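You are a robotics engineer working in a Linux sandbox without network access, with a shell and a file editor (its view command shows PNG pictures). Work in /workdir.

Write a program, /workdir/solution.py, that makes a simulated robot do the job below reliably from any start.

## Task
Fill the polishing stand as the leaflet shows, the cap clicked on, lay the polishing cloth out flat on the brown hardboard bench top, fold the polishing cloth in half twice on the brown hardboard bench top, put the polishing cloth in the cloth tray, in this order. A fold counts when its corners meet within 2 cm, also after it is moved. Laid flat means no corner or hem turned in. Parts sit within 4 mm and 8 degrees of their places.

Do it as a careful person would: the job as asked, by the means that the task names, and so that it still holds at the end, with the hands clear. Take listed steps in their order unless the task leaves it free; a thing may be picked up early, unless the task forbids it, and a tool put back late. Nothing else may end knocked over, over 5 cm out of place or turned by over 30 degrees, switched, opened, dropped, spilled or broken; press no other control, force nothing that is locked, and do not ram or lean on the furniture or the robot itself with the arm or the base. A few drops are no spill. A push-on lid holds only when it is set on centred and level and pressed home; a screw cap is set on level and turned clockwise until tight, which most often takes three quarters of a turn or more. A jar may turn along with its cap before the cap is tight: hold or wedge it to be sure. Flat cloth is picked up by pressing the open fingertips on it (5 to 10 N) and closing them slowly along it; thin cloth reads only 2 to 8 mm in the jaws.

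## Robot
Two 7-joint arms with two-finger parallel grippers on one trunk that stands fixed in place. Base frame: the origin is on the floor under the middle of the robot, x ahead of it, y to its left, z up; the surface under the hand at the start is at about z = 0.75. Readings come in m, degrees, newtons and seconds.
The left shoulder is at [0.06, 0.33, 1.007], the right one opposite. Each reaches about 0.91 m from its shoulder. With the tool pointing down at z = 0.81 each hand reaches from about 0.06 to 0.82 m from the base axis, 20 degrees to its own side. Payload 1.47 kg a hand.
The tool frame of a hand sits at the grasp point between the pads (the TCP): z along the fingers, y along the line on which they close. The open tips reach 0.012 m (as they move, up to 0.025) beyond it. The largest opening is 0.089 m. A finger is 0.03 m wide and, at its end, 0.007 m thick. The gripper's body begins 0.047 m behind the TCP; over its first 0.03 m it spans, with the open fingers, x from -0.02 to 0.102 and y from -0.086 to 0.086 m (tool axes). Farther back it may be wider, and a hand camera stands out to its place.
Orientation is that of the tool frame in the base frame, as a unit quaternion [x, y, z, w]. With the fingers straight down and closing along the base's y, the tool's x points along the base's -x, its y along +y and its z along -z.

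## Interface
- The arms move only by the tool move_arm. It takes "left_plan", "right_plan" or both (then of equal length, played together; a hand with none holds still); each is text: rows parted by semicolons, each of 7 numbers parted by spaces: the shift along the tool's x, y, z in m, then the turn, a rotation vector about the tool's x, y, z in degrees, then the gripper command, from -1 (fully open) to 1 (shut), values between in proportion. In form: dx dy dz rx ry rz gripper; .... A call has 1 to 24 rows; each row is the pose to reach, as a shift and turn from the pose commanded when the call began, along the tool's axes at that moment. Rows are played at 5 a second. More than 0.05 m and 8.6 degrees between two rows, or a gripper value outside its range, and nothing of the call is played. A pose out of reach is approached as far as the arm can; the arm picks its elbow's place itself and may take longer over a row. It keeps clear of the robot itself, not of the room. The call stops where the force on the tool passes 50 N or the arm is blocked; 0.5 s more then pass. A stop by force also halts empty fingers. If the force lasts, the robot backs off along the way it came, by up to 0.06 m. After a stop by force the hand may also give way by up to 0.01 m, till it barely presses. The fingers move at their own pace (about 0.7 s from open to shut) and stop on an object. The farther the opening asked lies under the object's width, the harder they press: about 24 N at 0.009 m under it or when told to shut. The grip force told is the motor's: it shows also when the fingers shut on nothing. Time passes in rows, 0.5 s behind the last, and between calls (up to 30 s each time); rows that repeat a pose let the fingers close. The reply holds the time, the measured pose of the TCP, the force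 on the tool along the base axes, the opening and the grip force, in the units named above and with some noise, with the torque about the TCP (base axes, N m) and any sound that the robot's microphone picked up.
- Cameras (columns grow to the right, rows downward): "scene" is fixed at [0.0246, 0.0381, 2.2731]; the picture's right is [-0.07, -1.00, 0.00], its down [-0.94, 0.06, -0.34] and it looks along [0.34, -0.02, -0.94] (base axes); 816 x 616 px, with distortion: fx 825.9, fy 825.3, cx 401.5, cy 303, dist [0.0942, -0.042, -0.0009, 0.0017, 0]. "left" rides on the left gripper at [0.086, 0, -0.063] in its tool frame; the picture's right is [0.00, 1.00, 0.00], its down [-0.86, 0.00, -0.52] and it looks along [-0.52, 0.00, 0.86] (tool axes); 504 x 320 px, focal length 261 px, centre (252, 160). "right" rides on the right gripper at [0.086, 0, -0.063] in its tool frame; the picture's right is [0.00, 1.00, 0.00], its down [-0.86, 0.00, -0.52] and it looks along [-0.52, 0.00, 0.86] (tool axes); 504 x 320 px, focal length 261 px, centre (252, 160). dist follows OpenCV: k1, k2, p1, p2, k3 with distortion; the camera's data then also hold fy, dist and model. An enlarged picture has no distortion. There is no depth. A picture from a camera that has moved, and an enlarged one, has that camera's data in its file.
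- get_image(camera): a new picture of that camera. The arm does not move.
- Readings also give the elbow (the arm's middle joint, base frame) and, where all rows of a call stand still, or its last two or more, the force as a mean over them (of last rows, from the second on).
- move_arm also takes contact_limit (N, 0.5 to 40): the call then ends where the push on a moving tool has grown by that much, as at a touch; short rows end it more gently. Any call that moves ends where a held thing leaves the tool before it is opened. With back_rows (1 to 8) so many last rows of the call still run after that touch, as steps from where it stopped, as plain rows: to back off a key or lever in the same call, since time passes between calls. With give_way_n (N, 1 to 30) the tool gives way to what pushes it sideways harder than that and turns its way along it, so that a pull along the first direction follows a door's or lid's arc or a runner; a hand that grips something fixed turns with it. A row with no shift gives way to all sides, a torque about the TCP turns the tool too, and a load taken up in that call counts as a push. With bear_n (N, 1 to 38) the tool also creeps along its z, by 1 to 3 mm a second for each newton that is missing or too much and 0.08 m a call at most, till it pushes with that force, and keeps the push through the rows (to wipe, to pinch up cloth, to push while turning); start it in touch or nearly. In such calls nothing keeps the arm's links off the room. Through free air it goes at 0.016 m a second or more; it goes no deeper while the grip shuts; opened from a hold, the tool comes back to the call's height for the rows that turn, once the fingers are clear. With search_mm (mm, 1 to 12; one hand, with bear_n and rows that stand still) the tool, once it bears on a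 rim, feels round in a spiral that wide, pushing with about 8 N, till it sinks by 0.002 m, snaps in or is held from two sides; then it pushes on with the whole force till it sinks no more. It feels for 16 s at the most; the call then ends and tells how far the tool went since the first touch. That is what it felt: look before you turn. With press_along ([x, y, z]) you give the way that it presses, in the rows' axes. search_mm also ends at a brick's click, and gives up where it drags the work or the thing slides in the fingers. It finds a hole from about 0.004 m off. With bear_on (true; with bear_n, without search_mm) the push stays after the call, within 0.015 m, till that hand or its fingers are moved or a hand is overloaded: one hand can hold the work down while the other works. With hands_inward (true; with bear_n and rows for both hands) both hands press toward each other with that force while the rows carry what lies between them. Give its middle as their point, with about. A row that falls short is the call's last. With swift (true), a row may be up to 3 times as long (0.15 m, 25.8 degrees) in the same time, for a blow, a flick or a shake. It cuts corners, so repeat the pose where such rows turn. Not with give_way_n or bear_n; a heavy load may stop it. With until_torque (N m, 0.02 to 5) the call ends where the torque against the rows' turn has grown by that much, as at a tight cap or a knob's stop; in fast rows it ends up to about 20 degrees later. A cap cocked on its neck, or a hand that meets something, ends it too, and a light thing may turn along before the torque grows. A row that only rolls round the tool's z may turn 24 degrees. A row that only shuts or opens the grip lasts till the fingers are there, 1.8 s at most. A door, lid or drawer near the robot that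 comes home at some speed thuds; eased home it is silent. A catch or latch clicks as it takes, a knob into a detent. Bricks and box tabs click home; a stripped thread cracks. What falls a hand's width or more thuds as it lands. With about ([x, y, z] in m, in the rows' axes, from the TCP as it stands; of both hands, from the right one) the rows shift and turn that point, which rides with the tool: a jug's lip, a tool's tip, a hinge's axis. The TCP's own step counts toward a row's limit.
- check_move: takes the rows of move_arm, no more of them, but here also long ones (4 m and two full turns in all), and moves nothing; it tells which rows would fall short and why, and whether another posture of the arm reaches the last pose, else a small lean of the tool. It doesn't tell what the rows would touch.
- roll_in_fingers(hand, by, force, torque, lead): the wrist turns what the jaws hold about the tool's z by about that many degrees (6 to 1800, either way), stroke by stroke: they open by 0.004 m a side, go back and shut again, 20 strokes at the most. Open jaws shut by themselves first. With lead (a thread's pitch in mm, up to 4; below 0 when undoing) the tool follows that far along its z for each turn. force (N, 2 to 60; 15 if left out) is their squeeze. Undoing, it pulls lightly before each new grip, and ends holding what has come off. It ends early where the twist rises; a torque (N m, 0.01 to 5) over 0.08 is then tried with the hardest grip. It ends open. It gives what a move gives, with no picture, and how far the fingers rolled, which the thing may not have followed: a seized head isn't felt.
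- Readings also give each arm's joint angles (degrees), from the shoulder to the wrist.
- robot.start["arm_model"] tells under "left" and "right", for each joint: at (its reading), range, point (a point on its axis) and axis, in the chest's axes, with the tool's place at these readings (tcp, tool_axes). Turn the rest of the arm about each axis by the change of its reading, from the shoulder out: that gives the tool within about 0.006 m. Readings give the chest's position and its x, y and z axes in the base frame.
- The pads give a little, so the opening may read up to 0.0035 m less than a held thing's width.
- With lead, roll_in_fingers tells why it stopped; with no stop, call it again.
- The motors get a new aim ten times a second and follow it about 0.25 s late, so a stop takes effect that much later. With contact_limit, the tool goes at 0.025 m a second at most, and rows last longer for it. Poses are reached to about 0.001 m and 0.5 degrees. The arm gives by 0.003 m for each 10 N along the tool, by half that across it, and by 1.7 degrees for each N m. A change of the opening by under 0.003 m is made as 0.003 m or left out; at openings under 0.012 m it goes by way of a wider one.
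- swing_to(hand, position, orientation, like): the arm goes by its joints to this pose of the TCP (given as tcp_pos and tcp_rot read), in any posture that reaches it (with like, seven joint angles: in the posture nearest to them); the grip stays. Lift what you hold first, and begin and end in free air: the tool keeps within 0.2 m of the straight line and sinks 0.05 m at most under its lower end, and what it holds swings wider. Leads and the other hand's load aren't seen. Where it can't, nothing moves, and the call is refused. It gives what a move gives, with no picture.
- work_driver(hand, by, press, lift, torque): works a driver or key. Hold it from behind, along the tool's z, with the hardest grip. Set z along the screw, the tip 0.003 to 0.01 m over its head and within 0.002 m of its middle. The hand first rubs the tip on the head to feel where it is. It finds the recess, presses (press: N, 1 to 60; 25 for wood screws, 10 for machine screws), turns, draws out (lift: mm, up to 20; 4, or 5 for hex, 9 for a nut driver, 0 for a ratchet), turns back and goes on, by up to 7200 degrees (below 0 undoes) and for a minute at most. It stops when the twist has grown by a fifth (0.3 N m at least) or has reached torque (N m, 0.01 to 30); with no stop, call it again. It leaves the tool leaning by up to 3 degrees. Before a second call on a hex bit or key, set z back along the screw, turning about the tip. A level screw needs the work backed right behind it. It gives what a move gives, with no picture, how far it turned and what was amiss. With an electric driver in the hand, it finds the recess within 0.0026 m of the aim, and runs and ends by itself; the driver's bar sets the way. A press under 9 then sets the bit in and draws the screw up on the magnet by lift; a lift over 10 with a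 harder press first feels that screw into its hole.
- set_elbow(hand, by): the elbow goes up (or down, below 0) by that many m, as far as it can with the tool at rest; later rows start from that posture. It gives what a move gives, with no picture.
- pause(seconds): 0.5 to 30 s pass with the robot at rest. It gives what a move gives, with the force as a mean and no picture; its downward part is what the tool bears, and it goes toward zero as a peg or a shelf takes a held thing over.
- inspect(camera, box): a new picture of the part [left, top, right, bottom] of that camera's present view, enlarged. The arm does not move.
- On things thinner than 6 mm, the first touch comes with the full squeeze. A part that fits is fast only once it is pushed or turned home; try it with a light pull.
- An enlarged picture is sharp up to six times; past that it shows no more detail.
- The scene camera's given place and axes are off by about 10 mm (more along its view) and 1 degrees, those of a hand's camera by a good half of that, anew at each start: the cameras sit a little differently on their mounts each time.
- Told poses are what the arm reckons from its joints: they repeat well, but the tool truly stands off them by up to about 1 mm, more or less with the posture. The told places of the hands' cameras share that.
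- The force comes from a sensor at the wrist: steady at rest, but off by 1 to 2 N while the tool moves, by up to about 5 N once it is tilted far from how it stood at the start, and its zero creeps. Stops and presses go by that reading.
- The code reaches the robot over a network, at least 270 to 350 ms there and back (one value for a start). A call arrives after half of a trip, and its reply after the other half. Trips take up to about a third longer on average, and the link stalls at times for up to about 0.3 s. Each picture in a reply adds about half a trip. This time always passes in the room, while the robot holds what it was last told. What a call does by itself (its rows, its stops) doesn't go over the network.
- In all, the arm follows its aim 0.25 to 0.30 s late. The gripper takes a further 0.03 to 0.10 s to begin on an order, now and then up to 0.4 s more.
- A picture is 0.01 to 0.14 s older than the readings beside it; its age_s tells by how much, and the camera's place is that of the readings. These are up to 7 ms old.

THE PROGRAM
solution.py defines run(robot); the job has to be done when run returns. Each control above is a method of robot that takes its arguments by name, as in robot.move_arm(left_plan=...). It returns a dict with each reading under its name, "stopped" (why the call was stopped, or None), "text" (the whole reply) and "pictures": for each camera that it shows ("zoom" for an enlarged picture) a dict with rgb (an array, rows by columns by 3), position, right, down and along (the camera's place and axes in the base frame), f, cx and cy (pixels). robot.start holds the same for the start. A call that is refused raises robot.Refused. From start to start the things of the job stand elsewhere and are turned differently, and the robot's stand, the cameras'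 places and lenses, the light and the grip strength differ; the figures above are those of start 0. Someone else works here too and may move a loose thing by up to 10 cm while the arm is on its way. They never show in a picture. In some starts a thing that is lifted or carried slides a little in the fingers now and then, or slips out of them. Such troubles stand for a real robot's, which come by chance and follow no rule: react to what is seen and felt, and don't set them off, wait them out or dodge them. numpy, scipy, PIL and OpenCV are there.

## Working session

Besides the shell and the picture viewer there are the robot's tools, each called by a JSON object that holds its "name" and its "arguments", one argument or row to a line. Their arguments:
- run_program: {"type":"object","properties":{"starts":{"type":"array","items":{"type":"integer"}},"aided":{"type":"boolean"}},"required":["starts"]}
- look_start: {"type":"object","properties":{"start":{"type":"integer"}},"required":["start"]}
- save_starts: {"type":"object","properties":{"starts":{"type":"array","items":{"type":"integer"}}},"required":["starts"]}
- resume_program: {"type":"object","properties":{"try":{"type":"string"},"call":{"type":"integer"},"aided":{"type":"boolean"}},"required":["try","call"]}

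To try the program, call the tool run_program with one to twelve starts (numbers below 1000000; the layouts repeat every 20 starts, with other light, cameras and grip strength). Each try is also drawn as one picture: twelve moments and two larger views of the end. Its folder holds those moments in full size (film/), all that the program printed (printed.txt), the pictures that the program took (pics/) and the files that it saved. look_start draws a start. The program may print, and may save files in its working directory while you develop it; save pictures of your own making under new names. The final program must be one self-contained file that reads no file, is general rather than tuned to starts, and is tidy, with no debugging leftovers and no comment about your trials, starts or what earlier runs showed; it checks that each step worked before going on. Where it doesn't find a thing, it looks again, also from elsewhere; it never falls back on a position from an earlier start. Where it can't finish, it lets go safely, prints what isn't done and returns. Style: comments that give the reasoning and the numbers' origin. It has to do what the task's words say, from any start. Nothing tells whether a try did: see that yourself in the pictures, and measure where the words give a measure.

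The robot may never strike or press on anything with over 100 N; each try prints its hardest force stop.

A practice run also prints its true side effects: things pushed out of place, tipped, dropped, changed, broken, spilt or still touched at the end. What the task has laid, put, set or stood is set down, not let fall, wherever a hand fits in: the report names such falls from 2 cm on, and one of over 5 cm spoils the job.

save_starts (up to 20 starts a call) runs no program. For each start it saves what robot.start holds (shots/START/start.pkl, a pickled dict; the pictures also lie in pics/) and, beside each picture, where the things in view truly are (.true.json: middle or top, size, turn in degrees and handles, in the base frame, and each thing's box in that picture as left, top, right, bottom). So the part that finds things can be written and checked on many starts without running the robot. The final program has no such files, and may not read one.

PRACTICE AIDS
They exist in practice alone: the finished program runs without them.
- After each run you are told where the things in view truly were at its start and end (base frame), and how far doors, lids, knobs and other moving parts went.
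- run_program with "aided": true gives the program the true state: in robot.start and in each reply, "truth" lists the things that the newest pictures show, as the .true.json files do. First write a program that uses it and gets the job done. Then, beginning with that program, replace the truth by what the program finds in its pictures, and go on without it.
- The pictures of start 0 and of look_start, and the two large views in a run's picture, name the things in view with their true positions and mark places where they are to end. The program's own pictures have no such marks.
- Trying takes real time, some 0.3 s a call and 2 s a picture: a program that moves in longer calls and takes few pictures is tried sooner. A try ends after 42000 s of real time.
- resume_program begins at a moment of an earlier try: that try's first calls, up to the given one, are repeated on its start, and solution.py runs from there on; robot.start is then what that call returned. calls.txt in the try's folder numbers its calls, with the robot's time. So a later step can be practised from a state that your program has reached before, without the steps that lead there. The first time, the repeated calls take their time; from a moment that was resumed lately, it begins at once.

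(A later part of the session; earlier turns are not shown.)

```bash
cd /workdir && cat src/70_cloth.py src/72_flatten.py
```

```text
# ----------------------------------------------------------------------------
# The cloth's place of work
# ----------------------------------------------------------------------------

# Camera x, y from the stand's, yaw and pitch for looking over the right arm's side.
TRAY_SURVEY = [(0.42, -0.35, 60, 25), (0.50, -0.45, 95, 10), (0.56, -0.45, 15, 38), (0.47, -0.60, 0, 27),
               (0.54, -0.75, -25, 38), (0.50, -0.75, -70, 10)]


class Workplace:
    """The free part of the bench between the stand and the tray, and the cloth on it."""

    def __init__(self, rig, bench, stand, standing):
        self.rig, self.bench, self.z = rig, bench, bench.z
        self.left, self.right = rig.arms
        self.stand, self.standing = stand, standing
        self.hands = Hands(rig, bench, standing)
        self.tray = self.fixtures = self.site = None
        self.heart = None                  # the way from the folded cloth's middle to its creases

    def begin(self):
        """Calibrate the right camera, find the tray and choose where to work."""
        self.rig.park(self.left)
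        self.search_tray()
        self.choose_site()

    def search_tray(self):
        for turned in (0, 15, -15):
            views = self.rig.views_from(self.right, [
                camera_pose([x, self.stand.T[1, 3] + y, self.z + SURVEY_HEIGHT - 0.04 * (k % 2)], yaw + turned, pitch)
                for k, (x, y, yaw, pitch) in enumerate(TRAY_SURVEY)], self.z + 0.25)
            mount, _, agreed = fit_mount(views, self.z, 0.0003)
            log("right mount", mount, agreed)  #D
            if agreed >= 30:
                self.right.mount = mount
            for view in views:
                view.correct(self.right.mount)
            self.bench.add(views)
            if self.find_tray(views):
                return
        raise Trouble("the tray was not found")

    def look_at_tray(self):
        """Find the tray anew, as it may have been moved; returns the outline of the cloth in or near it."""
        self.rig.park(self.left)
        for _ in range(2):
            centre = self.tray.T[:2, 3]
            views = self.rig.views_from(self.right, [
                camera_pose(at(centre + side * 0.06 * Y - 0.02 * X, self.z + 0.4), 0, 27) for side in (1, -1)], self.z + 0.2)
            if self.find_tray(views):
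                break
            self.search_tray()
        return Outline(views, Chart(centre - 0.42, centre + 0.42, 0.001), self.z + TRAY_FLOOR)

    def beyond_tray(self, points):
        """How far places lie outside the tray's floor; below zero inside."""
        return np.abs((points - self.tray.T[:2, 3]) @ self.tray.T[:2, :2]).max(axis=-1) - (TRAY_HALF - 0.004)

    def find_tray(self, views):
        beside = self.bench.chart.points(0)[..., 1] < self.stand.T[1, 3] - 0.3
        T, rating = find_fixture(TRAY, [view.besides("yellow") for view in views],
                                 self.bench.chart, self.z, self.bench.top * beside)
        log("tray", T[:2, 3], heading(T[:, 0]), rating)  #D
        if rating > 0.25:
            self.tray = Thing(TRAY, T)
            walls = [polyline(rectangle([0, 0], half, half, z), 0.004)[0]
                     for half in (TRAY_HALF, TRAY_HALF - 0.004) for z in np.linspace(0.002, TRAY_TOP, 6)]
            walls = moved(T, np.concatenate(walls))
            self.hands.obstacles = np.concatenate([self.standing, walls])
            self.fixtures = spatial.cKDTree(np.concatenate([self.stand.cloud, walls])[:, :2])
        return rating > 0.25

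    def choose_site(self):
        """The middle of the square in which the flat cloth has the most room and is best within reach."""
        things = [self.stand.cloud[::5], self.tray.cloud[::20], self.bench.leaflet[self.bench.leaflet[:, 2] < self.z + 0.02]]

        def merit(xy):
            corners = rectangle(xy, SIDE / 2, SIDE / 2, 0)[:, :2]
            reach = [np.linalg.norm(corner - arm.shoulder) for corner, arm in
                     zip(corners, (self.right, self.right, self.left, self.left))]
            stand, tray, leaflet = [np.abs(points[:, :2] - xy).max(axis=1).min() - SIDE / 2 for points in things]
            margins = np.array([self.bench.margin(corners) - 0.015, stand - 0.005, tray, leaflet + 0.01,
                                min(reach) - 0.19, 0.77 - max(reach)])
            return -np.exp(-margins / 0.015).sum()

        middle = self.stand.T[:2, 3] + [-0.09, -0.335]
        self.site = max((middle + offset for offset in itertools.product(np.arange(-0.05, 0.06, 0.01),
                                                                         np.arange(-0.06, 0.06, 0.005))), key=merit)
        log("site", self.site, self.site - middle, merit(self.site))  #D

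    @property
    def edge(self):
        """The x of the bench's front edge."""
        return next(x for x in np.arange(self.site[0], 0, -0.002) if self.bench.margin([x, self.site[1]]) < 0.002)

    def look(self):
        """The cloth's outline from both hands' cameras; they move if it is not all in view."""
        centre = self.site
        for arm in self.rig.arms:
            self.rig.unwind(arm)
        for aside in (None, (0, 0), (0, -0.15), (0, 0.15), (0.1, 0), (0, 0)):
            self.rig.travel({arm: (*camera_pose(at(centre + side * 0.14 * Y, self.z + 0.45), 0, 24), OPEN)
                             for arm, side in ((self.left, 1), (self.right, -1))}, self.z + CROSSING + 0.03, ROW_STEP)
            outline = Outline([self.rig.look(arm) for arm in self.rig.arms],
                              Chart(centre - 0.42, centre + 0.42, 0.001), self.z)
            found = outline.area > 0.08 * SIDE ** 2
            if found and (outline.whole or aside is not None):
                return outline
            centre = np.clip(outline.middle, self.site - 0.15, self.site + 0.15) if found else self.site + (aside or 0)
        raise Trouble("the cloth was not found")

    def in_place(self, outline, spots):
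        """Whether the cloth still lies under the hands as it was seen; someone may have moved it."""
        arm = max(spots, key=lambda arm: arm is self.right)
        lost, gained = outline.differs(self.rig.look(arm), spots[arm], self.z)
        log("   differs %.2f %.2f" % (lost, gained))  #D
        return lost < 0.15

    def poise(self, outline, stance, opening):
        """Go over a stance; returns {arm: xy} to come down on, or nothing if the cloth is not there."""
        spots = dict(zip(self.rig.arms, stance.spots))
        stop = self.hands.glide(self.hands.approach(stance), 0.04, opening)
        log("   poised", stop) if stop else None  #D
        return spots if not stop and self.in_place(outline, spots) else {}

    def run_up(self, last, toward, longest):
        """How far behind the hands' last stance hanging cloth can come down on the bare bench."""
        hem = np.linspace(*last.but(half=last.half + 0.03).spots, 20)
        for far in np.arange(longest, 0, -0.005):
            line = hem - far * toward
            if self.bench.margin(line) > 0.01 and self.fixtures.query(line)[0].min() > 0.005:
                return far
        return 0.0

    def align(self, outline, side, goal, spot):
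        """Bring the folded cloth to a spot, with the side that faces about `side` toward `goal`.

        Returns its outline and that side's direction then.
        """
        for _ in range(4):
            middle, side, _, _ = outline.axes(side)
            by = wrap(heading(goal) - heading(side))
            if abs(by) < 10 and np.linalg.norm(middle - spot) < 0.02:
                break
            side = goal if self.swivel(outline, by, spot) else side
            outline = self.look()
        return outline, side

    def swivel(self, outline, by, spot):
        """Turn the cloth under one hand's open fingertips and slide it to a spot; False if it was not there."""
        rig, hands, start = self.rig, self.hands, outline.box.mean(axis=0)
        radius = np.linalg.norm(outline.points - start, axis=1).max()
        # It turns where its corners pass the stand and the tray and stay on the bench.
        pivot = max((self.site + offset for offset in itertools.product(np.arange(-0.06, 0.065, 0.01), repeat=2)),
                    key=lambda xy: min(self.fixtures.query(xy)[0], self.bench.margin(xy) + 0.01, radius + 0.015)
                    - 0.05 * np.linalg.norm(xy - self.site))
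        arm = min(rig.arms, key=lambda arm: np.linalg.norm(self.site - arm.shoulder))
        short = min(outline.box[1] - outline.box[0], outline.box[2] - outline.box[1], key=np.linalg.norm)
        easy = arm.azimuth(start) - by / 2
        yaw = easy + wrap(heading(short) - easy, 180)
        rig.park(rig.other(arm))
        rig.travel({arm: (at(start, self.z + POISED), tool(yaw), OPEN)}, self.z + CROSSING)
        landed = self.in_place(outline, {arm: start}) and hands.land({arm: start}, 2 * SLIDE)
        if landed:
            way = [(pivot, 0), (pivot, by), (spot, by)]
            stop = rig.follow({arm: [(at(xy, arm.p[2]), tool(yaw + turned), None) for xy, turned in way]}, 0.01,
                              onward=True, bear_n=2 * SLIDE)
            log("   swivelled", arm.name, "%.0f" % by, pivot - self.site, stop, arm.force)  #D
        hands.withdraw([arm])
        return landed
# ----------------------------------------------------------------------------
# Laying the cloth out flat
# ----------------------------------------------------------------------------

# Fingertips behind their last place and over the bench while they lay hanging cloth down. Its
# low hem touches first and is dragged for some centimetres, which draws the sheet straight.
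LAY_OPEN = [(0.345, 0.27), (0.28, 0.235), (0.16, 0.14), (0.04, 0.045), (0.0, 0.01)]
# The same from before the bench: the low hem hangs over its edge, which strokes it straight.
LAY_OVER_EDGE = [(0.345, 0.23), (0.28, 0.19), (0.16, 0.12), (0.04, 0.04), (0.0, 0.01)]
HANG = 0.31             # fingertips over the bench when the cloth hangs free from a hem
NEARLY_OPEN = 0.78      # from this share of its area on, what is amiss lies along the hems
SMALL_FLAP = 0.03       # the gap left by a turned corner that is too light to drop open when it hangs
ON_CLOTH = 0.02         # so much further in, both fingers stand on the cloth and take only its top layer


class Spreader:
    """Opens the cloth by hanging it from two corners and laying it down; then brushes and pulls out what is left."""

    def __init__(self, place):
        self.place, self.hands, self.rig, self.z = place, place.hands, place.rig, place.z
        self.corners = Corners(place)
        self.spoiled = []                  # corners that have been tried in vain

    def flatten(self):
        """Work on the cloth until it lies flat; returns its outline."""
        idle, best, brushed, pulls, rucks, self.spoiled = 0, 0.0, [], 0, 0, []
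        heart, self.place.heart = self.place.heart, None
        for step in range(60):
            outline = self.place.look()
            # After much work, a lack of length that is too slight for a turned hem will do.
            if outline.is_flat(0.008 if step < 15 and pulls < 2 else 0.012):
                if rucks == len(FLAT_CURLS) or not self.corners.uncurl(outline, FLAT_CURLS[rucks]):
                    return outline
                rucks += 1
                continue
            # Folds are undone from the cloth's own corners, which lie across from the creases.
            if step == 0 and heart is not None:
                if outline.share < 0.45:
                    self.gather(outline, sorted(outline.corners, key=lambda corner: corner.xy @ heart)[:1])
                    continue
                idle, best = 1, outline.share
            if self.place.beyond_tray(outline.points).min() < -0.02:
                self.gather(outline, outline.corners)
                continue
            if outline.share > 0.93:
                flaps = [(apex, outline.gap(apex)) for apex in outline.box if outline.gap(apex)]
                fresh = [(apex, gap) for apex, gap in flaps if all(np.linalg.norm(apex - xy) > 0.1 for xy in brushed)]
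                log("  gaps", [round(1000 * gap) for _, gap in flaps], len(fresh))  #D
                if fresh and max(gap for _, gap in flaps) < SMALL_FLAP:
                    brushed += [apex for apex, _ in fresh]
                    if any([self.brush(outline, *flap) for flap in fresh]):
                        continue
                if not flaps and outline.share > 0.96 and pulls < 2 and self.pull(outline):
                    pulls += 1
                    continue
            # What has been tried stays in doubt until the cloth lies more open than before.
            if outline.share > min(best + 0.05, NEARLY_OPEN):
                idle, best, self.spoiled = 0, outline.share, self.spoiled[-2:] if outline.share < NEARLY_OPEN else []
            idle, brushed, pulls, rucks = idle + 1, [], 0, 0
            if idle <= 7 and self.spread(outline, idle > 1):
                continue
            if idle > 7 or outline.share < 0.3 or (idle > 1 and outline.share < 0.6):
                self.gather(outline, outline.corners)
                idle, best = 0, 0.0
            else:
                self.place.swivel(outline, wrap(-heading(outline.axes(X)[1]), 90) if idle == 1 else 45, self.place.site)
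        raise Trouble("the cloth does not lie flat")

    # Lifting

    def doubt(self, corner):
        return corner.flaw + 3.0 * sum(np.linalg.norm(corner.xy - xy) < 0.05 for xy in self.spoiled)

    def pairs(self, outline):
        """Pairs of corners, anticlockwise, the likeliest ends of one hem first."""
        pairs = []
        for a, b in itertools.permutations(outline.corners, 2):
            chord, way = b.xy - a.xy, (b.way - a.way) % outline.length
            if 0.1 < np.linalg.norm(chord) < SIDE + 0.013 and way < 0.42:
                between = [c.flaw for c in outline.corners if 0.03 < (c.way - a.way) % outline.length < way - 0.03]
                cost = (self.doubt(a) + self.doubt(b) + 1.5 * (2 - (a.after - b.before) @ unit(chord))
                        + 2 * max(0.0, 2.5 - min(between, default=9)) + 20 * max(0.0, way - SIDE - 0.02)
                        + 20 * max(0.0, 0.2 - way))
                pairs.append((cost, a, b))
        return sorted(pairs, key=lambda pair: pair[0])

    def spread_plans(self, outline, stuck):
        """Ways to take two corners, with their costs; the cloth is then laid down toward `sense` times x.

        That always turns it over, as a ridge opens well only when it is pushed over from behind.
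        A corner that looks true is taken from its edge, unless that has led nowhere.
        """
        for (cost, a, b), sense in itertools.product(self.pairs(outline)[:8], (1, -1)):
            ends = [(a, a.after, left_of(a.after)), (b, b.before, -left_of(b.before))][::sense]
            hems = [outline.hem_near(corner.xy, along, inward, HEM_INSET) + inward * ON_CLOTH
                    * (stuck or corner.flaw > (3.0 if outline.share > NEARLY_OPEN else 1.6)) for corner, along, inward in ends]
            inwards, angle = [inward for *_, inward in ends], Stance.on(*hems).angle
            if abs(angle) < 110:
                # Turning far in the air tangles a heap.
                cost += (1.2 - outline.share) * abs(angle) / 35
                for effort, grip in self.hands.hem_grips(hems, inwards, 1, 3):
                    yield cost + effort, grip, inwards, sense

    def lays(self, grip, sense):
        """The stances that lift the cloth and those that lay it down, the better way first."""
        place = self.place
        last = Stance(place.site + sense * (SIDE / 2 - RIDGE) * X, 0.0, 0.0, SIDE / 2 - HEM_INSET,
                      90 * np.sign(grip.yaws - grip.angle))
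        ways = [(last.middle[0] - place.edge + 0.02, LAY_OVER_EDGE)] if sense > 0 else []
        for start, way in ways + [(place.run_up(last, sense * X, LAY_OPEN[0][0]), LAY_OPEN)]:
            lay = [last.but(middle=last.middle - sense * (min(far, start) if k else start) * X, height=height)
                   for k, (far, height) in enumerate(way)]
            hang = lay[0].but(height=HANG, half=grip.half)
            yield [grip.toward(hang, share).but(height=min(HANG, 0.08 + 0.4 * share)) for share in np.arange(1, 7) / 6], lay

    def spread(self, outline, stuck):
        """Lift the cloth by two corners and lay it down by dragging; False if no two can be taken."""
        hands, arms = self.hands, self.rig.arms
        plans = sorted(self.spread_plans(outline, stuck), key=lambda plan: plan[0])[:120]
        plan = next(((grip, inwards, sense, lift, lay) for _, grip, inwards, sense in plans if hands.can_take(grip, HEM_OPENING)
                     for lift, lay in self.lays(grip, sense) if hands.allows(lift + lay)), None)
        if not plan:
            log("  no way to spread")  #D
            return False
        grip, inwards, sense, lift, lay = plan
        log("  spread sense %d angle %.0f stuck %d edge %d" % (sense, grip.angle, stuck, lay[0].height < 0.25), grip.yaws, grip.pitches, *grip.spots, "deep", [round(1000 * outline.depth(xy)) for xy in grip.spots])  #D
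        spots = self.place.poise(outline, grip, HEM_OPENING)
        failed = hands.take(spots, dict(zip(arms, inwards)), (0.0, 0.015)) if spots else arms
        if not failed:
            hands.shift({arm: [(0.03 * UP, None), (0.07 * UP, None)] for arm in arms})
            failed = [arm for arm in arms if arm.width < ONE_LAYER]
            if failed:
                hands.shift({arm: [(-0.05 * UP, None)] for arm in arms})
        if failed:
            log("   failed", *[arm.name for arm in failed])  #D
            self.spoiled += [spots[arm] for arm in failed if spots]
            hands.retreat(grip, 0.045)
            return True
        stop = hands.glide(lift)
        half = hands.stretch(2 * lay[0].half + 0.003) if hands.hold() else lay[0].half
        stop = hands.glide([stance.but(half=half) for stance in lay])
        log("   laid", stop, *[arm.width for arm in arms])  #D
        self.spoiled += [arm.tip[:2] + sense * 0.02 * X for arm in arms]
        hands.leave(arms, sense * X, 1)
        return True

    def gather(self, outline, corners):
        """Lift the cloth by one corner and trail it over the bench, which shakes out folds and bares others."""
        hands, place = self.hands, self.place
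        options = []
        for corner, arm, side, deeper in itertools.product(corners, self.rig.arms, (90, -90, 45, -45), (0, 0.03)):
            xy, yaw = corner.xy + (0.047 + deeper) * corner.inward, heading(corner.inward) + side
            yaw = arm.azimuth(xy) + wrap(yaw - arm.azimuth(xy))
            options.append((self.doubt(corner) + (abs(side) < 90) + 75 * deeper + abs(yaw - arm.azimuth(xy)) / 300
                            + 2 * np.linalg.norm(xy - arm.shoulder), arm, xy, yaw))
        options += [(99, arm, outline.middle, yaw) for arm in self.rig.arms for yaw in (0, 45, -45, 90, -90)]
        for _, arm, xy, yaw in sorted(options, key=lambda option: option[0]):
            pitch = next(hands.pitches_for(arm, xy, yaw, 0.065), None)
            if pitch is not None:
                break
        else:
            raise Trouble("the cloth is out of reach")
        log("  gather", arm.name, xy, yaw, pitch)  #D
        self.rig.park(self.rig.other(arm))
        self.rig.travel({arm: (*arm.leaning(at(xy, self.z + POISED), tool(yaw, pitch), 0.065), 0.065)},
                        self.z + CROSSING + 0.02)
        self.spoiled.append(xy)
        if place.in_place(outline, {arm: xy}):
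            hands.pinch({arm: xy}, {arm: np.zeros(2)})
        if arm.grip == 0 and arm.width > ONE_LAYER:
            site, end = place.site, place.site - 0.13 * X
            way = [(xy, 0.1), ((xy + site) / 2, 0.3), (site + 0.1 * X, 0.44), (site + 0.12 * X, 0.33),
                   (site, 0.15), (end + 0.02 * X, 0.04), (end, 0.02)]
            self.rig.follow({arm: [(*arm.leaning(at(spot, self.z + height), tool(yaw * max(0, 1 - k / 2))), None)
                                   for k, (spot, height) in enumerate(way)]}, 0.03, onward=True)
            self.spoiled = [end]
        hands.withdraw([arm], 0.05)

    # Tidying

    def brush(self, outline, apex, gap):
        """Stroke outward over a blunt corner, just clear of one layer: that opens a flap which lies on top."""
        hands, out = self.hands, unit(apex - outline.box.mean(axis=0))
        # The flap's tip lies twice the gap from where it belongs.
        ends = [apex - (2 * gap + 0.02) * out, apex + 0.005 * out]
        options = [(np.linalg.norm(apex - arm.shoulder) + abs(twist) / 500, arm, arm.azimuth(apex) + twist)
                   for arm in self.rig.arms for side in (90, -90) for twist in [wrap(heading(out) + side - arm.azimuth(apex))]]
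        for _, arm, yaw in sorted(options, key=lambda option: option[0]):
            pitches = set.intersection(*[set(hands.pitches_for(arm, xy, yaw, 0.0)) for xy in ends])
            if pitches:
                break
        else:
            return False
        R = tool(yaw, min(pitches, key=abs))
        start, end = [at(xy - tip_reach(0.0) * R[:2, 2], self.z + THICKNESS + 0.0015 - lowest(finger_boxes(0.0), np.zeros(3), R))
                      for xy in ends]
        log("  brush", arm.name, apex, yaw, min(pitches, key=abs))  #D
        self.rig.park(self.rig.other(arm))
        self.rig.travel({arm: (start + 0.03 * UP, R, 0.0)}, self.z + CROSSING + 0.02)
        self.rig.follow({arm: [(start, None, None), (end, None, None)]}, 0.008, onward=True)
        hands.withdraw([arm])
        return True

    def pull(self, outline):
        """Press down the two corners that lie most too near each other, and slide them to where a flat square has them."""
        hands, quad, middle = self.hands, outline.quad, outline.quad.mean(axis=0)
        spin = heading(sum(spun(corner - middle, -90 * k) for k, corner in enumerate(quad)))
        goals = np.array([middle + (SIDE / math.sqrt(2) + 0.004) * direction(spin + 90 * k) for k in range(4)])
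        # A short side means a pleat, while a short diagonal may be a mere skew; it counts half.
        lack = {(k - 1, k): SIDE - outline.sides[k - 1] for k in range(4)}
        lack.update({(k, k + 2): (math.sqrt(2) * SIDE - outline.diagonals[k]) / 2 for k in range(2)})
        ends = sorted(max(lack, key=lack.get), key=lambda k: -quad[k][1])
        start = Stance.on(*[quad[k] + 0.03 * unit(middle - quad[k]) for k in ends])
        end = Stance.on(*[goals[k] + 0.03 * unit(middle - quad[k]) for k in ends])
        if self.place.bench.margin(start.spots + end.spots) < 0.02:
            return False
        for yaws in itertools.product((0, 45, -45, 90, -90), repeat=2):
            if hands.allows([end.but(yaws=yaws)]) and hands.can_take(start.but(yaws=yaws)):
                break
        else:
            return False
        log("  pull", *[(1000 * (goals[k] - quad[k])).round() for k in ends])  #D
        spots = self.place.poise(outline, start.but(yaws=yaws), 0.0)
        if spots and hands.land(spots, SLIDE):
            hands.slide([end.but(yaws=yaws)], 0.006)
        hands.retreat(start.but(yaws=yaws), 0.0)
        return True
```

```bash
cd /workdir && cat src/74_fold.py src/76_stow.py; cat exp/w3.py exp/lib3.py
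```

```text
# ----------------------------------------------------------------------------
# Folding the cloth
# ----------------------------------------------------------------------------

MID_OPENING = 0.05      # for a pinch across the middle of a hem
DROP = (SIDE - MID_OPENING) / 2         # what hangs below the fingers from such a pinch
# Fingertips behind their last place and over the bench while they lay the two hanging halves down.
# The low hems are first dragged for some centimetres, lest one that curls forward be rolled under.
LAY_HALVES = [(DROP + 0.075, DROP + 0.02), (DROP + 0.06, DROP + 0.002), (DROP - 0.005, DROP - 0.025), (0.04, 0.04), (0.0, 0.008)]
LEAST_SKEW = 0.006      # with so much, the bottom layer stands out far enough at one end to be pinched with the top one
# Shares of the way and heights of the fingertips. They go up and down at 45 degrees, so that the cloth hangs
# straight from them: a lower way drags the other half along, and a higher one rolls the crease too far.
CARRY = [(0.07, 0.028), (0.2, 0.056), (0.5, 0.113), (0.545, 0.113), (0.99, 0.01), (1.0, 0.01)]
PAIR_OPENING = 0.05     # for a pinch of both layers from their edge
PAIR_RIDGE = 0.039      # the length of cloth that it takes up
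PAIR_PRESS = 9.0
PAIR_WIDTHS = (0.0063, 0.010)   # a ridge of both layers; a thinner one lacks the bottom layer, a thicker one is crumpled
OVERSHOOT = 0.0035      # towing draws the upper layers back from the open corner, so they are laid that much further out


class Folder:
    """Folds once by lifting the cloth along its middle, and again by carrying one short end over to the other."""

    def __init__(self, place):
        self.place, self.hands, self.rig, self.z = place, place.hands, place.rig, place.z

    # The first fold

    def mid_grips(self, outline):
        """Stances that pinch the middles of the left and the right hem, the cameras inward if that can be.

        Where the cloth lies too square for the bottom layer to stand out at either end, a slanted crease makes it do so.
        """
        middle, ahead, _, _ = outline.axes(X)
        skew = self.skew(outline)
        slant = math.copysign(max(0.0, LEAST_SKEW - abs(skew)) / 3, skew)
        spots = []
        for side in (1, -1):
            out = side * left_of(ahead)
            inside = np.mean(sorted(outline.quad, key=lambda xy: xy @ out)[2:], axis=0) - 0.03 * out + side * slant * ahead
            spots.append(inside + (outline.extent(inside, out, 0.06) - FINGER_HALF) * out)
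        grip = Stance.on(*spots)
        for turns in itertools.product((-90, 90), (90, -90)):
            yaws = grip.angle + np.array(turns)
            pitches = [next(self.hands.pitches_for(arm, xy, yaw, MID_OPENING), None)
                       for arm, xy, yaw in zip(self.rig.arms, spots, yaws)]
            if None not in pitches:
                yield grip.but(yaws=yaws, pitches=pitches)

    def drape_plan(self, outline):
        """The grip and the stances that lift the cloth and lay it down with its crease on the far side; or None."""
        for spot, grip in itertools.product(self.strip_places(), self.mid_grips(outline)):
            last = Stance(spot + (SIDE / 4 - MID_OPENING / 2) * X, 0.0, 0.0, grip.half + 0.001, grip.yaws - grip.angle)
            way = [grip.but(height=0.05), grip.but(height=LAY_HALVES[0][1])] + [
                last.but(middle=last.middle - far * X, height=height) for far, height in LAY_HALVES]
            if self.hands.can_take(grip, MID_OPENING) and self.hands.allows(way + [last.but(middle=last.middle + 0.05 * X)]):
                log("  drape to", spot - self.place.site, grip.yaws, grip.pitches)  #D
                return grip, way
        log("  no way to drape")  #D
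        return None

    def strip_places(self):
        """Middles for the once folded cloth; first those where a hand can best carry either end over."""
        site = self.place.site

        def cost(spot):
            plans = [self.carry_plan(spot - ahead * SIDE / 2, ahead) for ahead in (Y, -Y)]
            return sum(plan[0] if plan else 9 for plan in plans) + 4 * abs(spot[0] - 0.44) + 8 * abs(spot[1] - site[1])

        spots = itertools.product(np.arange(0, site[0] - self.place.edge - SIDE / 4 - 0.03, 0.02), (0, 0.02, -0.02))
        return sorted((site + [-back, aside] for back, aside in spots), key=cost)[:6]

    @staticmethod
    def skew(outline):
        """How far the flat cloth's far hem lies to the left of its near one."""
        middle, ahead, _, _ = outline.axes(X)
        near, far = np.split(np.array(sorted(outline.quad, key=lambda xy: xy @ ahead)), 2)
        along = unit(sum(max(hem, key=lambda xy: xy @ left_of(ahead)) - hem.mean(axis=0) for hem in (near, far)))
        return (far.mean(axis=0) - near.mean(axis=0)) @ along

    def twice(self, outline):
        """Fold the flat cloth twice; returns its outline, or None if it has to be laid out anew."""
        # The end where the bottom layer stands out is carried: only there does a pinch take both.
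        sense = -1 if self.skew(outline) > 0 else 1
        outline = self.once(outline)
        return outline and self.again(outline, sense)

    def once(self, outline):
        for _ in range(4):
            plan, folded = self.drape_plan(outline), False
            if plan:
                folded = self.drape(outline, *plan)
            else:
                self.place.swivel(outline, -heading(outline.axes(X)[1]), self.place.site)
            outline = self.place.look()
            if folded:
                return outline if outline.is_folded(1) else None
            if not outline.is_flat():
                break
        return None

    def drape(self, outline, grip, way):
        """Both halves hang alike from a pinch across the middle, so their corners meet when they are laid down."""
        hands, arms = self.hands, self.rig.arms
        spots = self.place.poise(outline, grip, MID_OPENING)
        hands.pinch(spots, dict.fromkeys(spots, np.zeros(2))) if spots else None
        if not all(arm.grip == 0 for arm in arms) or not hands.hold():
            hands.retreat(grip, MID_OPENING)
            return False
        hands.glide(way, 0.015)
        hands.leave(arms, X, 2)
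        self.place.heart = X
        return True

    # The second fold

    def carry_plan(self, start, ahead):
        """The cost, the arm and the yaw and pitch of a hand that can carry a short end over from `start`; or None."""
        plans = []
        for arm, side, pitch in itertools.product(self.rig.arms, (90, -90), (0, 3, -3, 7)):
            yaw = arm.azimuth(start) + wrap(heading(ahead) + side - arm.azimuth(start))
            R = tool(yaw, pitch)
            ways = [(PAIR_OPENING / 2, 0.0, PAIR_OPENING), (PAIR_OPENING / 2, POISED, PAIR_OPENING),
                    (SIDE / 2, 0.115, 0.0), (SIDE + 0.025, 0.008, LEAVE[0][2])]
            poses = [(at(start + far * ahead, self.z + height) - tip_reach(opening) * R[:, 2], R, opening)
                     for far, height, opening in ways]
            if all(abs(arm.twist(p, R)) < 140 and self.hands.room(p, R, opening) > 0.006 and arm.bends(p, R)
                   for p, R, opening in poses):
                reach = max(np.linalg.norm(p[:2] - arm.shoulder) for p, _, _ in poses)
                plans.append((abs(pitch) / 10 + reach + abs(yaw - arm.azimuth(start)) / 300, arm, yaw, pitch))
        return min(plans, key=lambda plan: plan[0], default=None)

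    @staticmethod
    def step_roll(opening):
        """The roll that has one fingertip on the bench and the other, 0.007 m thick like it, on two layers."""
        return math.degrees(2 * LAYER / (max(opening, 0.012) + 0.007))

    def take_pair(self, arm, hem, ahead, yaw, pitch):
        """Pinch both layers of a short end from its edge.

        Both fingers must bear: the inner one to pin the bottom layer, the outer one so that this cannot slip
        under it. They do so within about a degree of roll, which the wrist's torque shows.
        """
        rig, xy = self.rig, hem + (PAIR_OPENING / 2 - BEYOND_HEM) * ahead
        sense, trim = np.sign(ahead @ direction(yaw + 90)), 0.0
        rig.pause()
        force, torque = arm.force, arm.torque
        if not self.hands.land({arm: xy}, PAIR_PRESS):
            return False

        def pose(opening):
            R = tool(yaw, pitch, sense * (self.step_roll(opening) + trim))
            p = at(xy + ahead * (PAIR_OPENING - opening) / 2 - tip_reach(opening) * R[:2, 2], 0)
            return at(p, level - lowest(finger_boxes(opening), p, R)), R, opening

        for _ in range(4):
            push = arm.force - force
            lever = np.cross(UP, arm.torque - torque - np.cross(arm.tip - arm.p, push))[:2] @ ahead / max(push[2], 3.0)
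            log("   pinch lever %.0f trim %.1f F %.1f" % (1000 * lever, trim, push[2]))  #D
            if abs(lever) < 0.009:
                break
            # The load passes from one finger to the other, 0.055 m, over about 1.7 degrees.
            trim += lever * 1.7 / 0.055
            R = tool(yaw, pitch, sense * (self.step_roll(PAIR_OPENING) + trim))
            rig.follow({arm: [(at(xy, arm.tip[2]) - tip_reach(PAIR_OPENING) * R[:, 2], R, None)] + [(None, None, None)] * 4},
                       onward=True, bear_n=PAIR_PRESS)
        level = lowest(finger_boxes(arm.grip), arm.p, arm.R)
        rig.follow({arm: [pose(opening) for opening in [*np.linspace(arm.grip, 0, 11)[1:], 0, 0]]},
                   onward=True, bear_n=PAIR_PRESS)
        log("   pinch w %.1f" % (1000 * arm.width))  #D
        return PAIR_WIDTHS[0] < arm.width < PAIR_WIDTHS[1]

    def reach_pair(self, outline, arm, hem, ahead, yaw, pitch):
        """Go over a short end; False if the cloth is not there."""
        xy = hem + (PAIR_OPENING / 2 - BEYOND_HEM) * ahead
        R = tool(yaw, pitch, self.step_roll(PAIR_OPENING) * np.sign(ahead @ direction(yaw + 90)))
        self.rig.park(self.rig.other(arm))
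        self.rig.travel({arm: (at(xy, self.z + POISED) - tip_reach(PAIR_OPENING) * R[:, 2], R, PAIR_OPENING)},
                        self.z + CROSSING, ROW_STEP)
        return self.place.in_place(outline, {arm: xy})

    def carry(self, arm, R, goal, ahead):
        """Carry the pinched end over and lay its hem on `goal`."""
        held, end = arm.tip[:2], goal - PAIR_RIDGE * ahead
        way = [(at(held + share * (end - held), self.z + height) - tip_reach(0.0) * R[:, 2], R, None) for share, height in CARRY]
        for part in (way[:2], way[2:3], way[3:]):
            self.rig.follow({arm: part}, 0.02, onward=True)
            log("   carrying w %.1f" % (1000 * arm.width))  #D
        self.hands.leave([arm], ahead, 4)

    def again(self, outline, sense):
        """Fold the once folded cloth again, carrying an end to the left if `sense` is 1, else to the right."""
        crease = X
        for _ in range(4):
            middle, crease, _, _ = outline.axes(crease)
            ahead = sense * left_of(crease)
            start = middle - ahead * outline.extent(middle, -ahead, 2 * FINGER_HALF, 90)
            goal = middle + ahead * outline.extent(middle, ahead, 2 * FINGER_HALF) + OVERSHOOT * (ahead - crease)
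            plan = self.carry_plan(start, ahead)
            if not plan:
                log("  no way to fold")  #D
                outline, crease = self.place.align(outline, crease, -crease, self.strip_places()[0])
                self.place.heart = crease
                continue
            _, arm, yaw, pitch = plan
            log("  carry", start, goal, arm.name, yaw, pitch)  #D
            if self.reach_pair(outline, arm, start, ahead, yaw, pitch):
                if not self.take_pair(arm, start, ahead, yaw, pitch):
                    self.hands.withdraw([arm], PAIR_OPENING)
                    break
                self.carry(arm, tool(yaw, pitch), goal, ahead)
                self.place.heart = unit(crease - ahead)
                return self.place.look()
            outline = self.place.look()
            if not outline.is_folded(1):
                break
        return None
# ----------------------------------------------------------------------------
# Putting the cloth in the tray
# ----------------------------------------------------------------------------

TENT_INSET = 0.025      # so far from its tip a corner just fits between the open fingers
TENT_PRESS = 4.0        # N, to keep the fingertips on the bench so that the bottom layer cannot slip under them
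HALF_DIAGONAL = 0.113   # of the folded cloth
TOW_HEIGHT = 0.075      # the cloth then slopes down from the fingers over the tray's wall


class Stower:
    """Tows the folded cloth into the tray by its heart, the corner where the two creases meet.

    The fingers stand on either side of that corner and squeeze it up into a small tent. That
    takes all layers and draws each alike; a grip on one side would shift them on each other.
    """

    def __init__(self, place):
        self.place, self.hands, self.rig, self.z = place, place.hands, place.rig, place.z
        self.arm = place.right

    def put_away(self, outline):
        """Put the folded cloth in the tray; False if it does not lie in there with its corners together."""
        place = self.place
        place.look_at_tray()
        for _ in range(4):
            if place.beyond_tray(outline.middle) > 0.04:
                toward = unit(place.tray.T[:2, 3] - place.site)
                outline, side = place.align(outline, spun(place.heart, 45), spun(toward, 45), place.site)
                place.heart = spun(side, -45)
                if not outline.is_folded(2):
                    return False
            place.heart = self.stow(outline)
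            outline = place.look_at_tray()
            if self.inside(outline):
                outline = Corners(place).settle(outline, self.z + TRAY_FLOOR, place.look_at_tray)
                return bool(outline) and self.inside(outline)
            if not outline.whole or place.beyond_tray(outline.middle) > 0.04:
                outline = place.look()
        return False

    def inside(self, outline):
        return outline.whole and self.place.beyond_tray(outline.points).max() < 0.006

    def trail(self, start, out):
        """Places, headings and heights for fingertips that tow the cloth in along a diagonal of the tray."""
        tray = self.place.tray.T
        centre, middle = tray[:2, 3], start - (HALF_DIAGONAL - TENT_INSET) * out
        axis = max((direction(heading(tray[:, 0]) + 45 + 90 * k) for k in range(4)),
                   key=lambda axis: axis @ (centre - middle + 0.05 * out))
        goal = centre + (HALF_DIAGONAL - TENT_INSET) * axis
        far = np.linalg.norm(goal - start)
        # A trailer lags behind a turn, so the way overdoes it.
        gate = goal - min(0.55 * far, 0.2) * spun(axis, 0.5 * wrap(heading(axis) - heading(out)))
        share = np.linspace(0, 1, 200)[:, None]
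        handles = [start, start + 0.15 * far * out, gate, gate, goal]
        path = sum(math.comb(4, k) * share ** k * (1 - share) ** (4 - k) * handle for k, handle in enumerate(handles))
        # The cloth follows like a trailer, and the hand turns with it.
        axle, way = start - 0.11 * out, []
        for xy in path:
            axle = xy + 0.11 * unit(axle - xy)
            way.append((xy, heading(xy - axle), min(TOW_HEIGHT, TRAY_FLOOR + 0.003 + min(
                1.2 * np.linalg.norm(xy - start), 0.6 * np.linalg.norm(goal - xy)))))
        return way[7::8]

    def pose(self, xy, R, height, opening):
        """The pose that has the lowest edge of the fingertips at a height over a place."""
        p, R = self.arm.leaning(at(xy, self.z + height), R, opening)
        return at(p, self.z + height - lowest(finger_boxes(opening), at(p, 0), R)), R

    def stow(self, outline):
        """One attempt; returns the way that the heart points after it."""
        rig, arm, hands = self.rig, self.arm, self.hands
        out = spun(outline.axes(spun(self.place.heart, 45))[1], -45)
        start = max(outline.box, key=lambda xy: xy @ out) - TENT_INSET * out
        way = self.trail(start, out)
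        spin = min((0, 180), key=lambda spin: max(abs(wrap(yaw + spin - arm.azimuth(xy))) for xy, yaw, _ in way))
        yaw = arm.azimuth(start) + wrap(heading(out) + spin - arm.azimuth(start))
        pitch = next(hands.pitches_for(arm, start, yaw, OPEN), None)
        log("  stow spin", spin, "pitch", pitch, "turn %.0f" % wrap(way[-1][1] - heading(out)))  #D
        if pitch is None:
            return out
        rig.park(self.place.left)
        rig.travel({arm: (*self.pose(start, tool(yaw, pitch), POISED, OPEN), OPEN)}, self.z + CROSSING, ROW_STEP)
        if self.place.in_place(outline, {arm: start}) and hands.land({arm: start}, TENT_PRESS):
            rig.follow({arm: [(None, None, opening) for opening in [*np.linspace(OPEN, 0, 12)[1:], 0, 0]]},
                       onward=True, bear_n=TENT_PRESS)
            log("   tent w %.1f" % (1000 * arm.width))  #D
            for first in range(0, len(way), 5):
                part = way[first:first + 5]
                # Should the tray have been moved, the last part of the way may come down on its wall.
                care = {"contact_limit": 6} if part[-1] is way[-1] else {}
                if arm.width < ONE_LAYER or rig.follow(
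                        {arm: [(*self.pose(xy, tool(yaw + spin), height, 0.0), 0.0) for xy, yaw, height in part]},
                        0.012, onward=True, **care):
                    log("   tow ends", first, "w %.1f" % (1000 * arm.width))  #D
                    break
                out = direction(part[2][1])
        # The tent must have room to sink, or it would cling to the fingers.
        opening = next((wide for wide in (0.06, 0.05, 0.04, 0.03) if hands.room(arm.p, arm.R, wide) > 0.004), 0.02)
        hands.withdraw([arm], opening)
        return out
class Late(Exception): pass
LIMIT=95
def gaps(C): return np.sort(spatial.distance.pdist(C))*1000
_watch=watch
def watch(s,o):
    tag=Watch.tag; _watch(s,o); Watch.o=o
    if Watch.C is not None and o.share<0.62 and (tag in('drape','carry','swivel','stow','ruck','feels_even')):
        Watch.gap=gaps(Watch.C)[-1]; apex=min(o.box,key=lambda xy:np.linalg.norm(xy-Watch.C[:,:2].mean(0))); out=unit(apex-o.box.mean(0))
        log('  GAPS',tag,'#%d'%Watch.n,'half',o.is_folded(1),'quarter',o.is_folded(2),gaps(Watch.C).round(),'xy %.0f'%gaps(Watch.C[:,:2])[-1],
            *['(%.0f %.0f %.0f)'%(1000*(q[:2]-apex)@out,1000*(q[:2]-apex)@left_of(out),1000*(q[2]-s.z)) for q in Watch.C if o.share<0.35])
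    if (time.time()-T0)/60>LIMIT and tag in('spread','gather','pull','brush'): raise Late()
    return o
def watched_tray(s):
    o=_lat(s)
    if Watch.tag in('stow','ruck') or Watch.force: watch(s,o); log('  beyond tray %.1f'%(1000*s.beyond_tray(o.points).max()))
    return o
Watch.force=False
Workplace.look_at_tray=watched_tray
tagged(Corners,'ruck')
def keep(s,o,arm,corners,views):
    out=[dict(xy=xy,arm=arm.name,mount=arm.mount,bench=arm.bench,pics=[dict(rgb=v.rgb,f=v.f,cx=v.centre[0],cy=v.centre[1],position=v.told_place,right=v.told_axes[:,0],down=v.told_axes[:,1],along=v.told_axes[:,2]) for v in vs]) for xy,vs in zip(corners,zip(*views))]
    if o.share<0.4: dump('rel_%02d_stack'%Watch.n,dict(spots=out,z=s.z,C=Watch.C,box=o.box,points=o.points,middle=o.box.mean(0)))
Corners.spy=keep
_twice=Folder.twice
def twice(s,o):
    log('FLAT t=%.0f skew %.1f'%(s.rig.reply['clock'],1000*s.skew(o)),'call',s.rig.robot.n); return _twice(s,o)
Folder.twice=twice
_settle=Corners.settle
def settle(s,o,level,look):
    r=_settle(s,o,level,look); log('SETTLED' if r else 'REJECTED','tray' if level>s.z else 'stack','GAP %.0f'%Watch.gap,'#%d'%Watch.n,'call',s.rig.robot.n); return r
Corners.settle=settle
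def true_parts(tag):
    seen={}
    for q in REC[-10:]:
        for t in q['truth']:
            if any(w in t['name'] for w in('bar','wheel','alloy','cap')): seen[t['name'],tuple(t['centre'])]=t
    log('  TRUTH',tag,[(t['name'][-5:],t['centre'],t.get('tilt')) for t in seen.values() if t.get('tilt',0)>3 or t['foot_top_z'][0]<0.756])
def spoil(c):
    """turn an inner corner in on purpose, and feel again"""
    o=Watch.o; k=Corners(c); level=c.z+TRAY_FLOOR; apex=min(o.box,key=lambda xy:xy@c.heart)
    k.ruck(o,apex,0.008,level+4*THICKNESS,[0.045,0.015,0.045]); o=c.look_at_tray(); apex=min(o.box,key=lambda xy:xy@c.heart)
    log('SPOILED even',k.feels_even(o,apex,level))
def run(robot):
    import traceback
    job=Job(record(robot)); rig=job.rig; Watch.gap=0
    _s=Kit.survey
    def survey(s,turned):
        log('SURVEY t=%.0f'%rig.reply['clock']); _s(s,turned); true_parts('survey'); dump('rec',REC)
    Kit.survey=survey
    try:
        c=job.fill_stand(); log('FILLED t=%.0f r=%.0f'%(rig.reply['clock'],(time.time()-T0)/60)); dump('rec',REC)
        while True:
            job.do_cloth(c); Watch.force=True; Watch.tag='stow'; c.look_at_tray(); Watch.force=False
            log('DONE t=%.0f r=%.0f GAP %.0f'%(rig.reply['clock'],(time.time()-T0)/60,Watch.gap))
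            if (time.time()-T0)/60>LIMIT: break
            spoil(c)
            if (time.time()-T0)/60>LIMIT-25: break
    except Exception:
        log(traceback.format_exc())
    job.clear_hands()
    log('end',job.done,rig.reply['clock'],'cpu %.0f real %.0f'%(time.process_time(),(time.time()-T0)/60)); dump('rec',REC)
_even=Corners.feels_even
def even(s,o,apex,level):
    r=_even(s,o,apex,level); log('  EVEN',r,'GAP %.0f'%Watch.gap); return r or Watch.gap<=22
Corners.feels_even=even
def clear_parts(rig,kit):
    """experiment only: move the parts near the cloth to the far left"""
    L=rig.left; z=kit.z; s=kit.stand.T[:2,3]; b=s+[0.065,-0.335]; filler=Filler(kit)
    P=sorted([t for t in kit.loose if t.T[1,3]-b[1]<0.27],key=lambda t:-t.shape.height)
    for t in P:
        g=filler.plain_grasp(t) if kit.stands(t) else filler.righting_grasp(t)
        if g is None: continue
        p,R=split(t.T@g.pose); opening=g.opening
        free=[b+[x,y] for y in np.arange(0.58,0.3,-0.02) for x in np.arange(-0.1,-0.31,-0.02)]
        free=[q for q in free if min(np.linalg.norm(q-o.T[:2,3]) for o in kit.loose)>0.075 and np.linalg.norm(kit.stand.cloud[:,:2]-q,axis=1).min()>0.06 and np.linalg.norm(q-L.shoulder)>0.27]
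        q=free[0] if free else b+[0.15,0.6]
        rig.travel({L:(p+0.06*UP,R,opening)},z+0.15,0.048); rig.go(L,p,step=0.01); rig.set_grip(L,0)
        d=at(q-t.T[:2,3],0); R2=R if L.reaches(p+d,R) else tool(0)
        rig.travel({L:(p+d+0.04*UP,R2,None)},z+0.17,0.048); rig.go(L,p+d+0.002*UP,step=0.008); rig.set_grip(L,t.shape.width+0.012)
        rig.go(L,at(L.p,z+0.16),step=0.03); t.T=frame(d)@t.T
    log('cleared',len(P),rig.reply['clock'])
class Watch:
    n=0; tag='heap'; C=None; open=0
def true_cloth():
    c=[t for q in REC[-2:] for t in q['truth'] if t['name']=='polishing cloth']
    return c[0] if c else None
def watch(s,o):
    REC[-1]['tag']=Watch.tag; REC[-1]['site']=s.site; REC[-1]['z']=s.z; Watch.n+=1; c=true_cloth()
    ch=Chart(o.middle-0.23,o.middle+0.23,0.001); v=o.views[-1]; pts=ch.points(s.z+0.002)
    im=v.sample(v.rgb,pts)[...,::-1].copy()
    cv2.polylines(im,[ch.pixel(o.points).round().astype(np.int32)],True,(255,0,0),1)
    F=lambda a:' '.join('%.0f'%(1000*x) for x in a)
    if o.share>0.05:
        for k in o.corners: cv2.circle(im,tuple(ch.pixel(k.xy).astype(int).tolist()),7,(0,0,255),2 if k.flaw<1.6 else 1)
        log('LOOK',Watch.tag,'t=%.0f n=%d r=%.0f'%(s.rig.reply['clock'],s.rig.robot.n,(time.time()-T0)/60),'area %.3f'%(o.area/SIDE**2),'sides',F(o.sides),'diag',F(o.diagonals),'box',F(o.axes(X)[2:]),'wav',F([o.waviness]),'whole',o.whole,'flat',o.is_flat(0.007),'flaws',*['%.1f'%k.flaw for k in o.corners if k.flaw<3])
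    if c:
        C=np.array(c['own_corners']); Watch.C=C; D=lambda i,j:np.linalg.norm(C[i]-C[j]); Watch.open=c['lies_open']
        for q in C: cv2.circle(im,tuple(ch.pixel(q).astype(int).tolist()),3,(0,160,0),-1)
        log('  TRUE open',c['lies_open'],'top %.0f'%(1000*c['top_z']-750),'sides',F([D(i,(i+1)%4) for i in range(4)]),'diag',F([D(0,2),D(1,3)]),'at',((C-at(o.middle,0.75))*1000).round().astype(int).tolist())
    cv2.imwrite('top_%02d_%s.png'%(Watch.n,Watch.tag),im[::-1,::-1]); dump('rec',REC); Watch.tag='again'
    return o
T0=time.time()
_look=Workplace.look; _lat=Workplace.look_at_tray
Workplace.look=lambda s,*a:watch(s,_look(s,*a))
def watched_tray(s):
    o=_lat(s)
    if Watch.tag=='stow': watch(s,o); log('  beyond tray %.1f'%(1000*s.beyond_tray(o.points).max()))
    return o
Workplace.look_at_tray=watched_tray
def tagged(cls,name):
    f=getattr(cls,name)
    def g(s,*a,**k):
        Watch.tag=name; return f(s,*a,**k)
    setattr(cls,name,g)
for _c,_n in((Spreader,'spread'),(Spreader,'gather'),(Spreader,'pull'),(Spreader,'brush'),(Workplace,'swivel'),(Folder,'drape'),(Folder,'carry'),(Stower,'stow')): tagged(_c,_n)
SHOTS=[]
def snap(rig,arm,tag):
    im=rig.robot.inspect(camera=arm.name,box=[152,160,352,315])['pictures']['zoom']['rgb']
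    cv2.imwrite('z_%02d_%02d_%s.png'%(Watch.n,len(SHOTS),tag),cv2.resize(np.ascontiguousarray(im[...,::-1]),(360,279),interpolation=cv2.INTER_AREA)); SHOTS.append(tag)
def cloth_only(rig):
    rig.swing(rig.right,np.array([0.35,-0.35,1.10]),tool(0,0))
    bench=Bench(); kit=Kit(rig,bench); kit.begin(); clear_parts(rig,kit)
    c=Workplace(rig,bench,kit.stand,np.concatenate([kit.stand.cloud,moved(kit.stand.T@frame(at(RING,0.02)),BOTTLE.cloud),bench.leaflet]))
    c.begin(); return c
```

```bash
cd /workdir && ls runs/104_start156 | head -20; for s in 156 168 169; do echo == $s; grep -n -E "^ *tray |gather|DONE|SPOILED|  ruck|stow spin" runs/104_start$s/printed.txt | cut -c1-130 | head -40; done
```

```text
calls.txt
film
film.png
log.txt
pics
printed.txt
rec.pkl
rel_20_stack.pkl
rel_22_stack.pkl
rel_37_stack.pkl
rel_39_stack.pkl
rel_64_stack.pkl
rel_66_stack.pkl
solution.py
top_01_heap.png
top_02_spread.png
top_03_spread.png
top_04_spread.png
top_05_spread.png
top_06_spread.png
== 156
== 168
== 169
```

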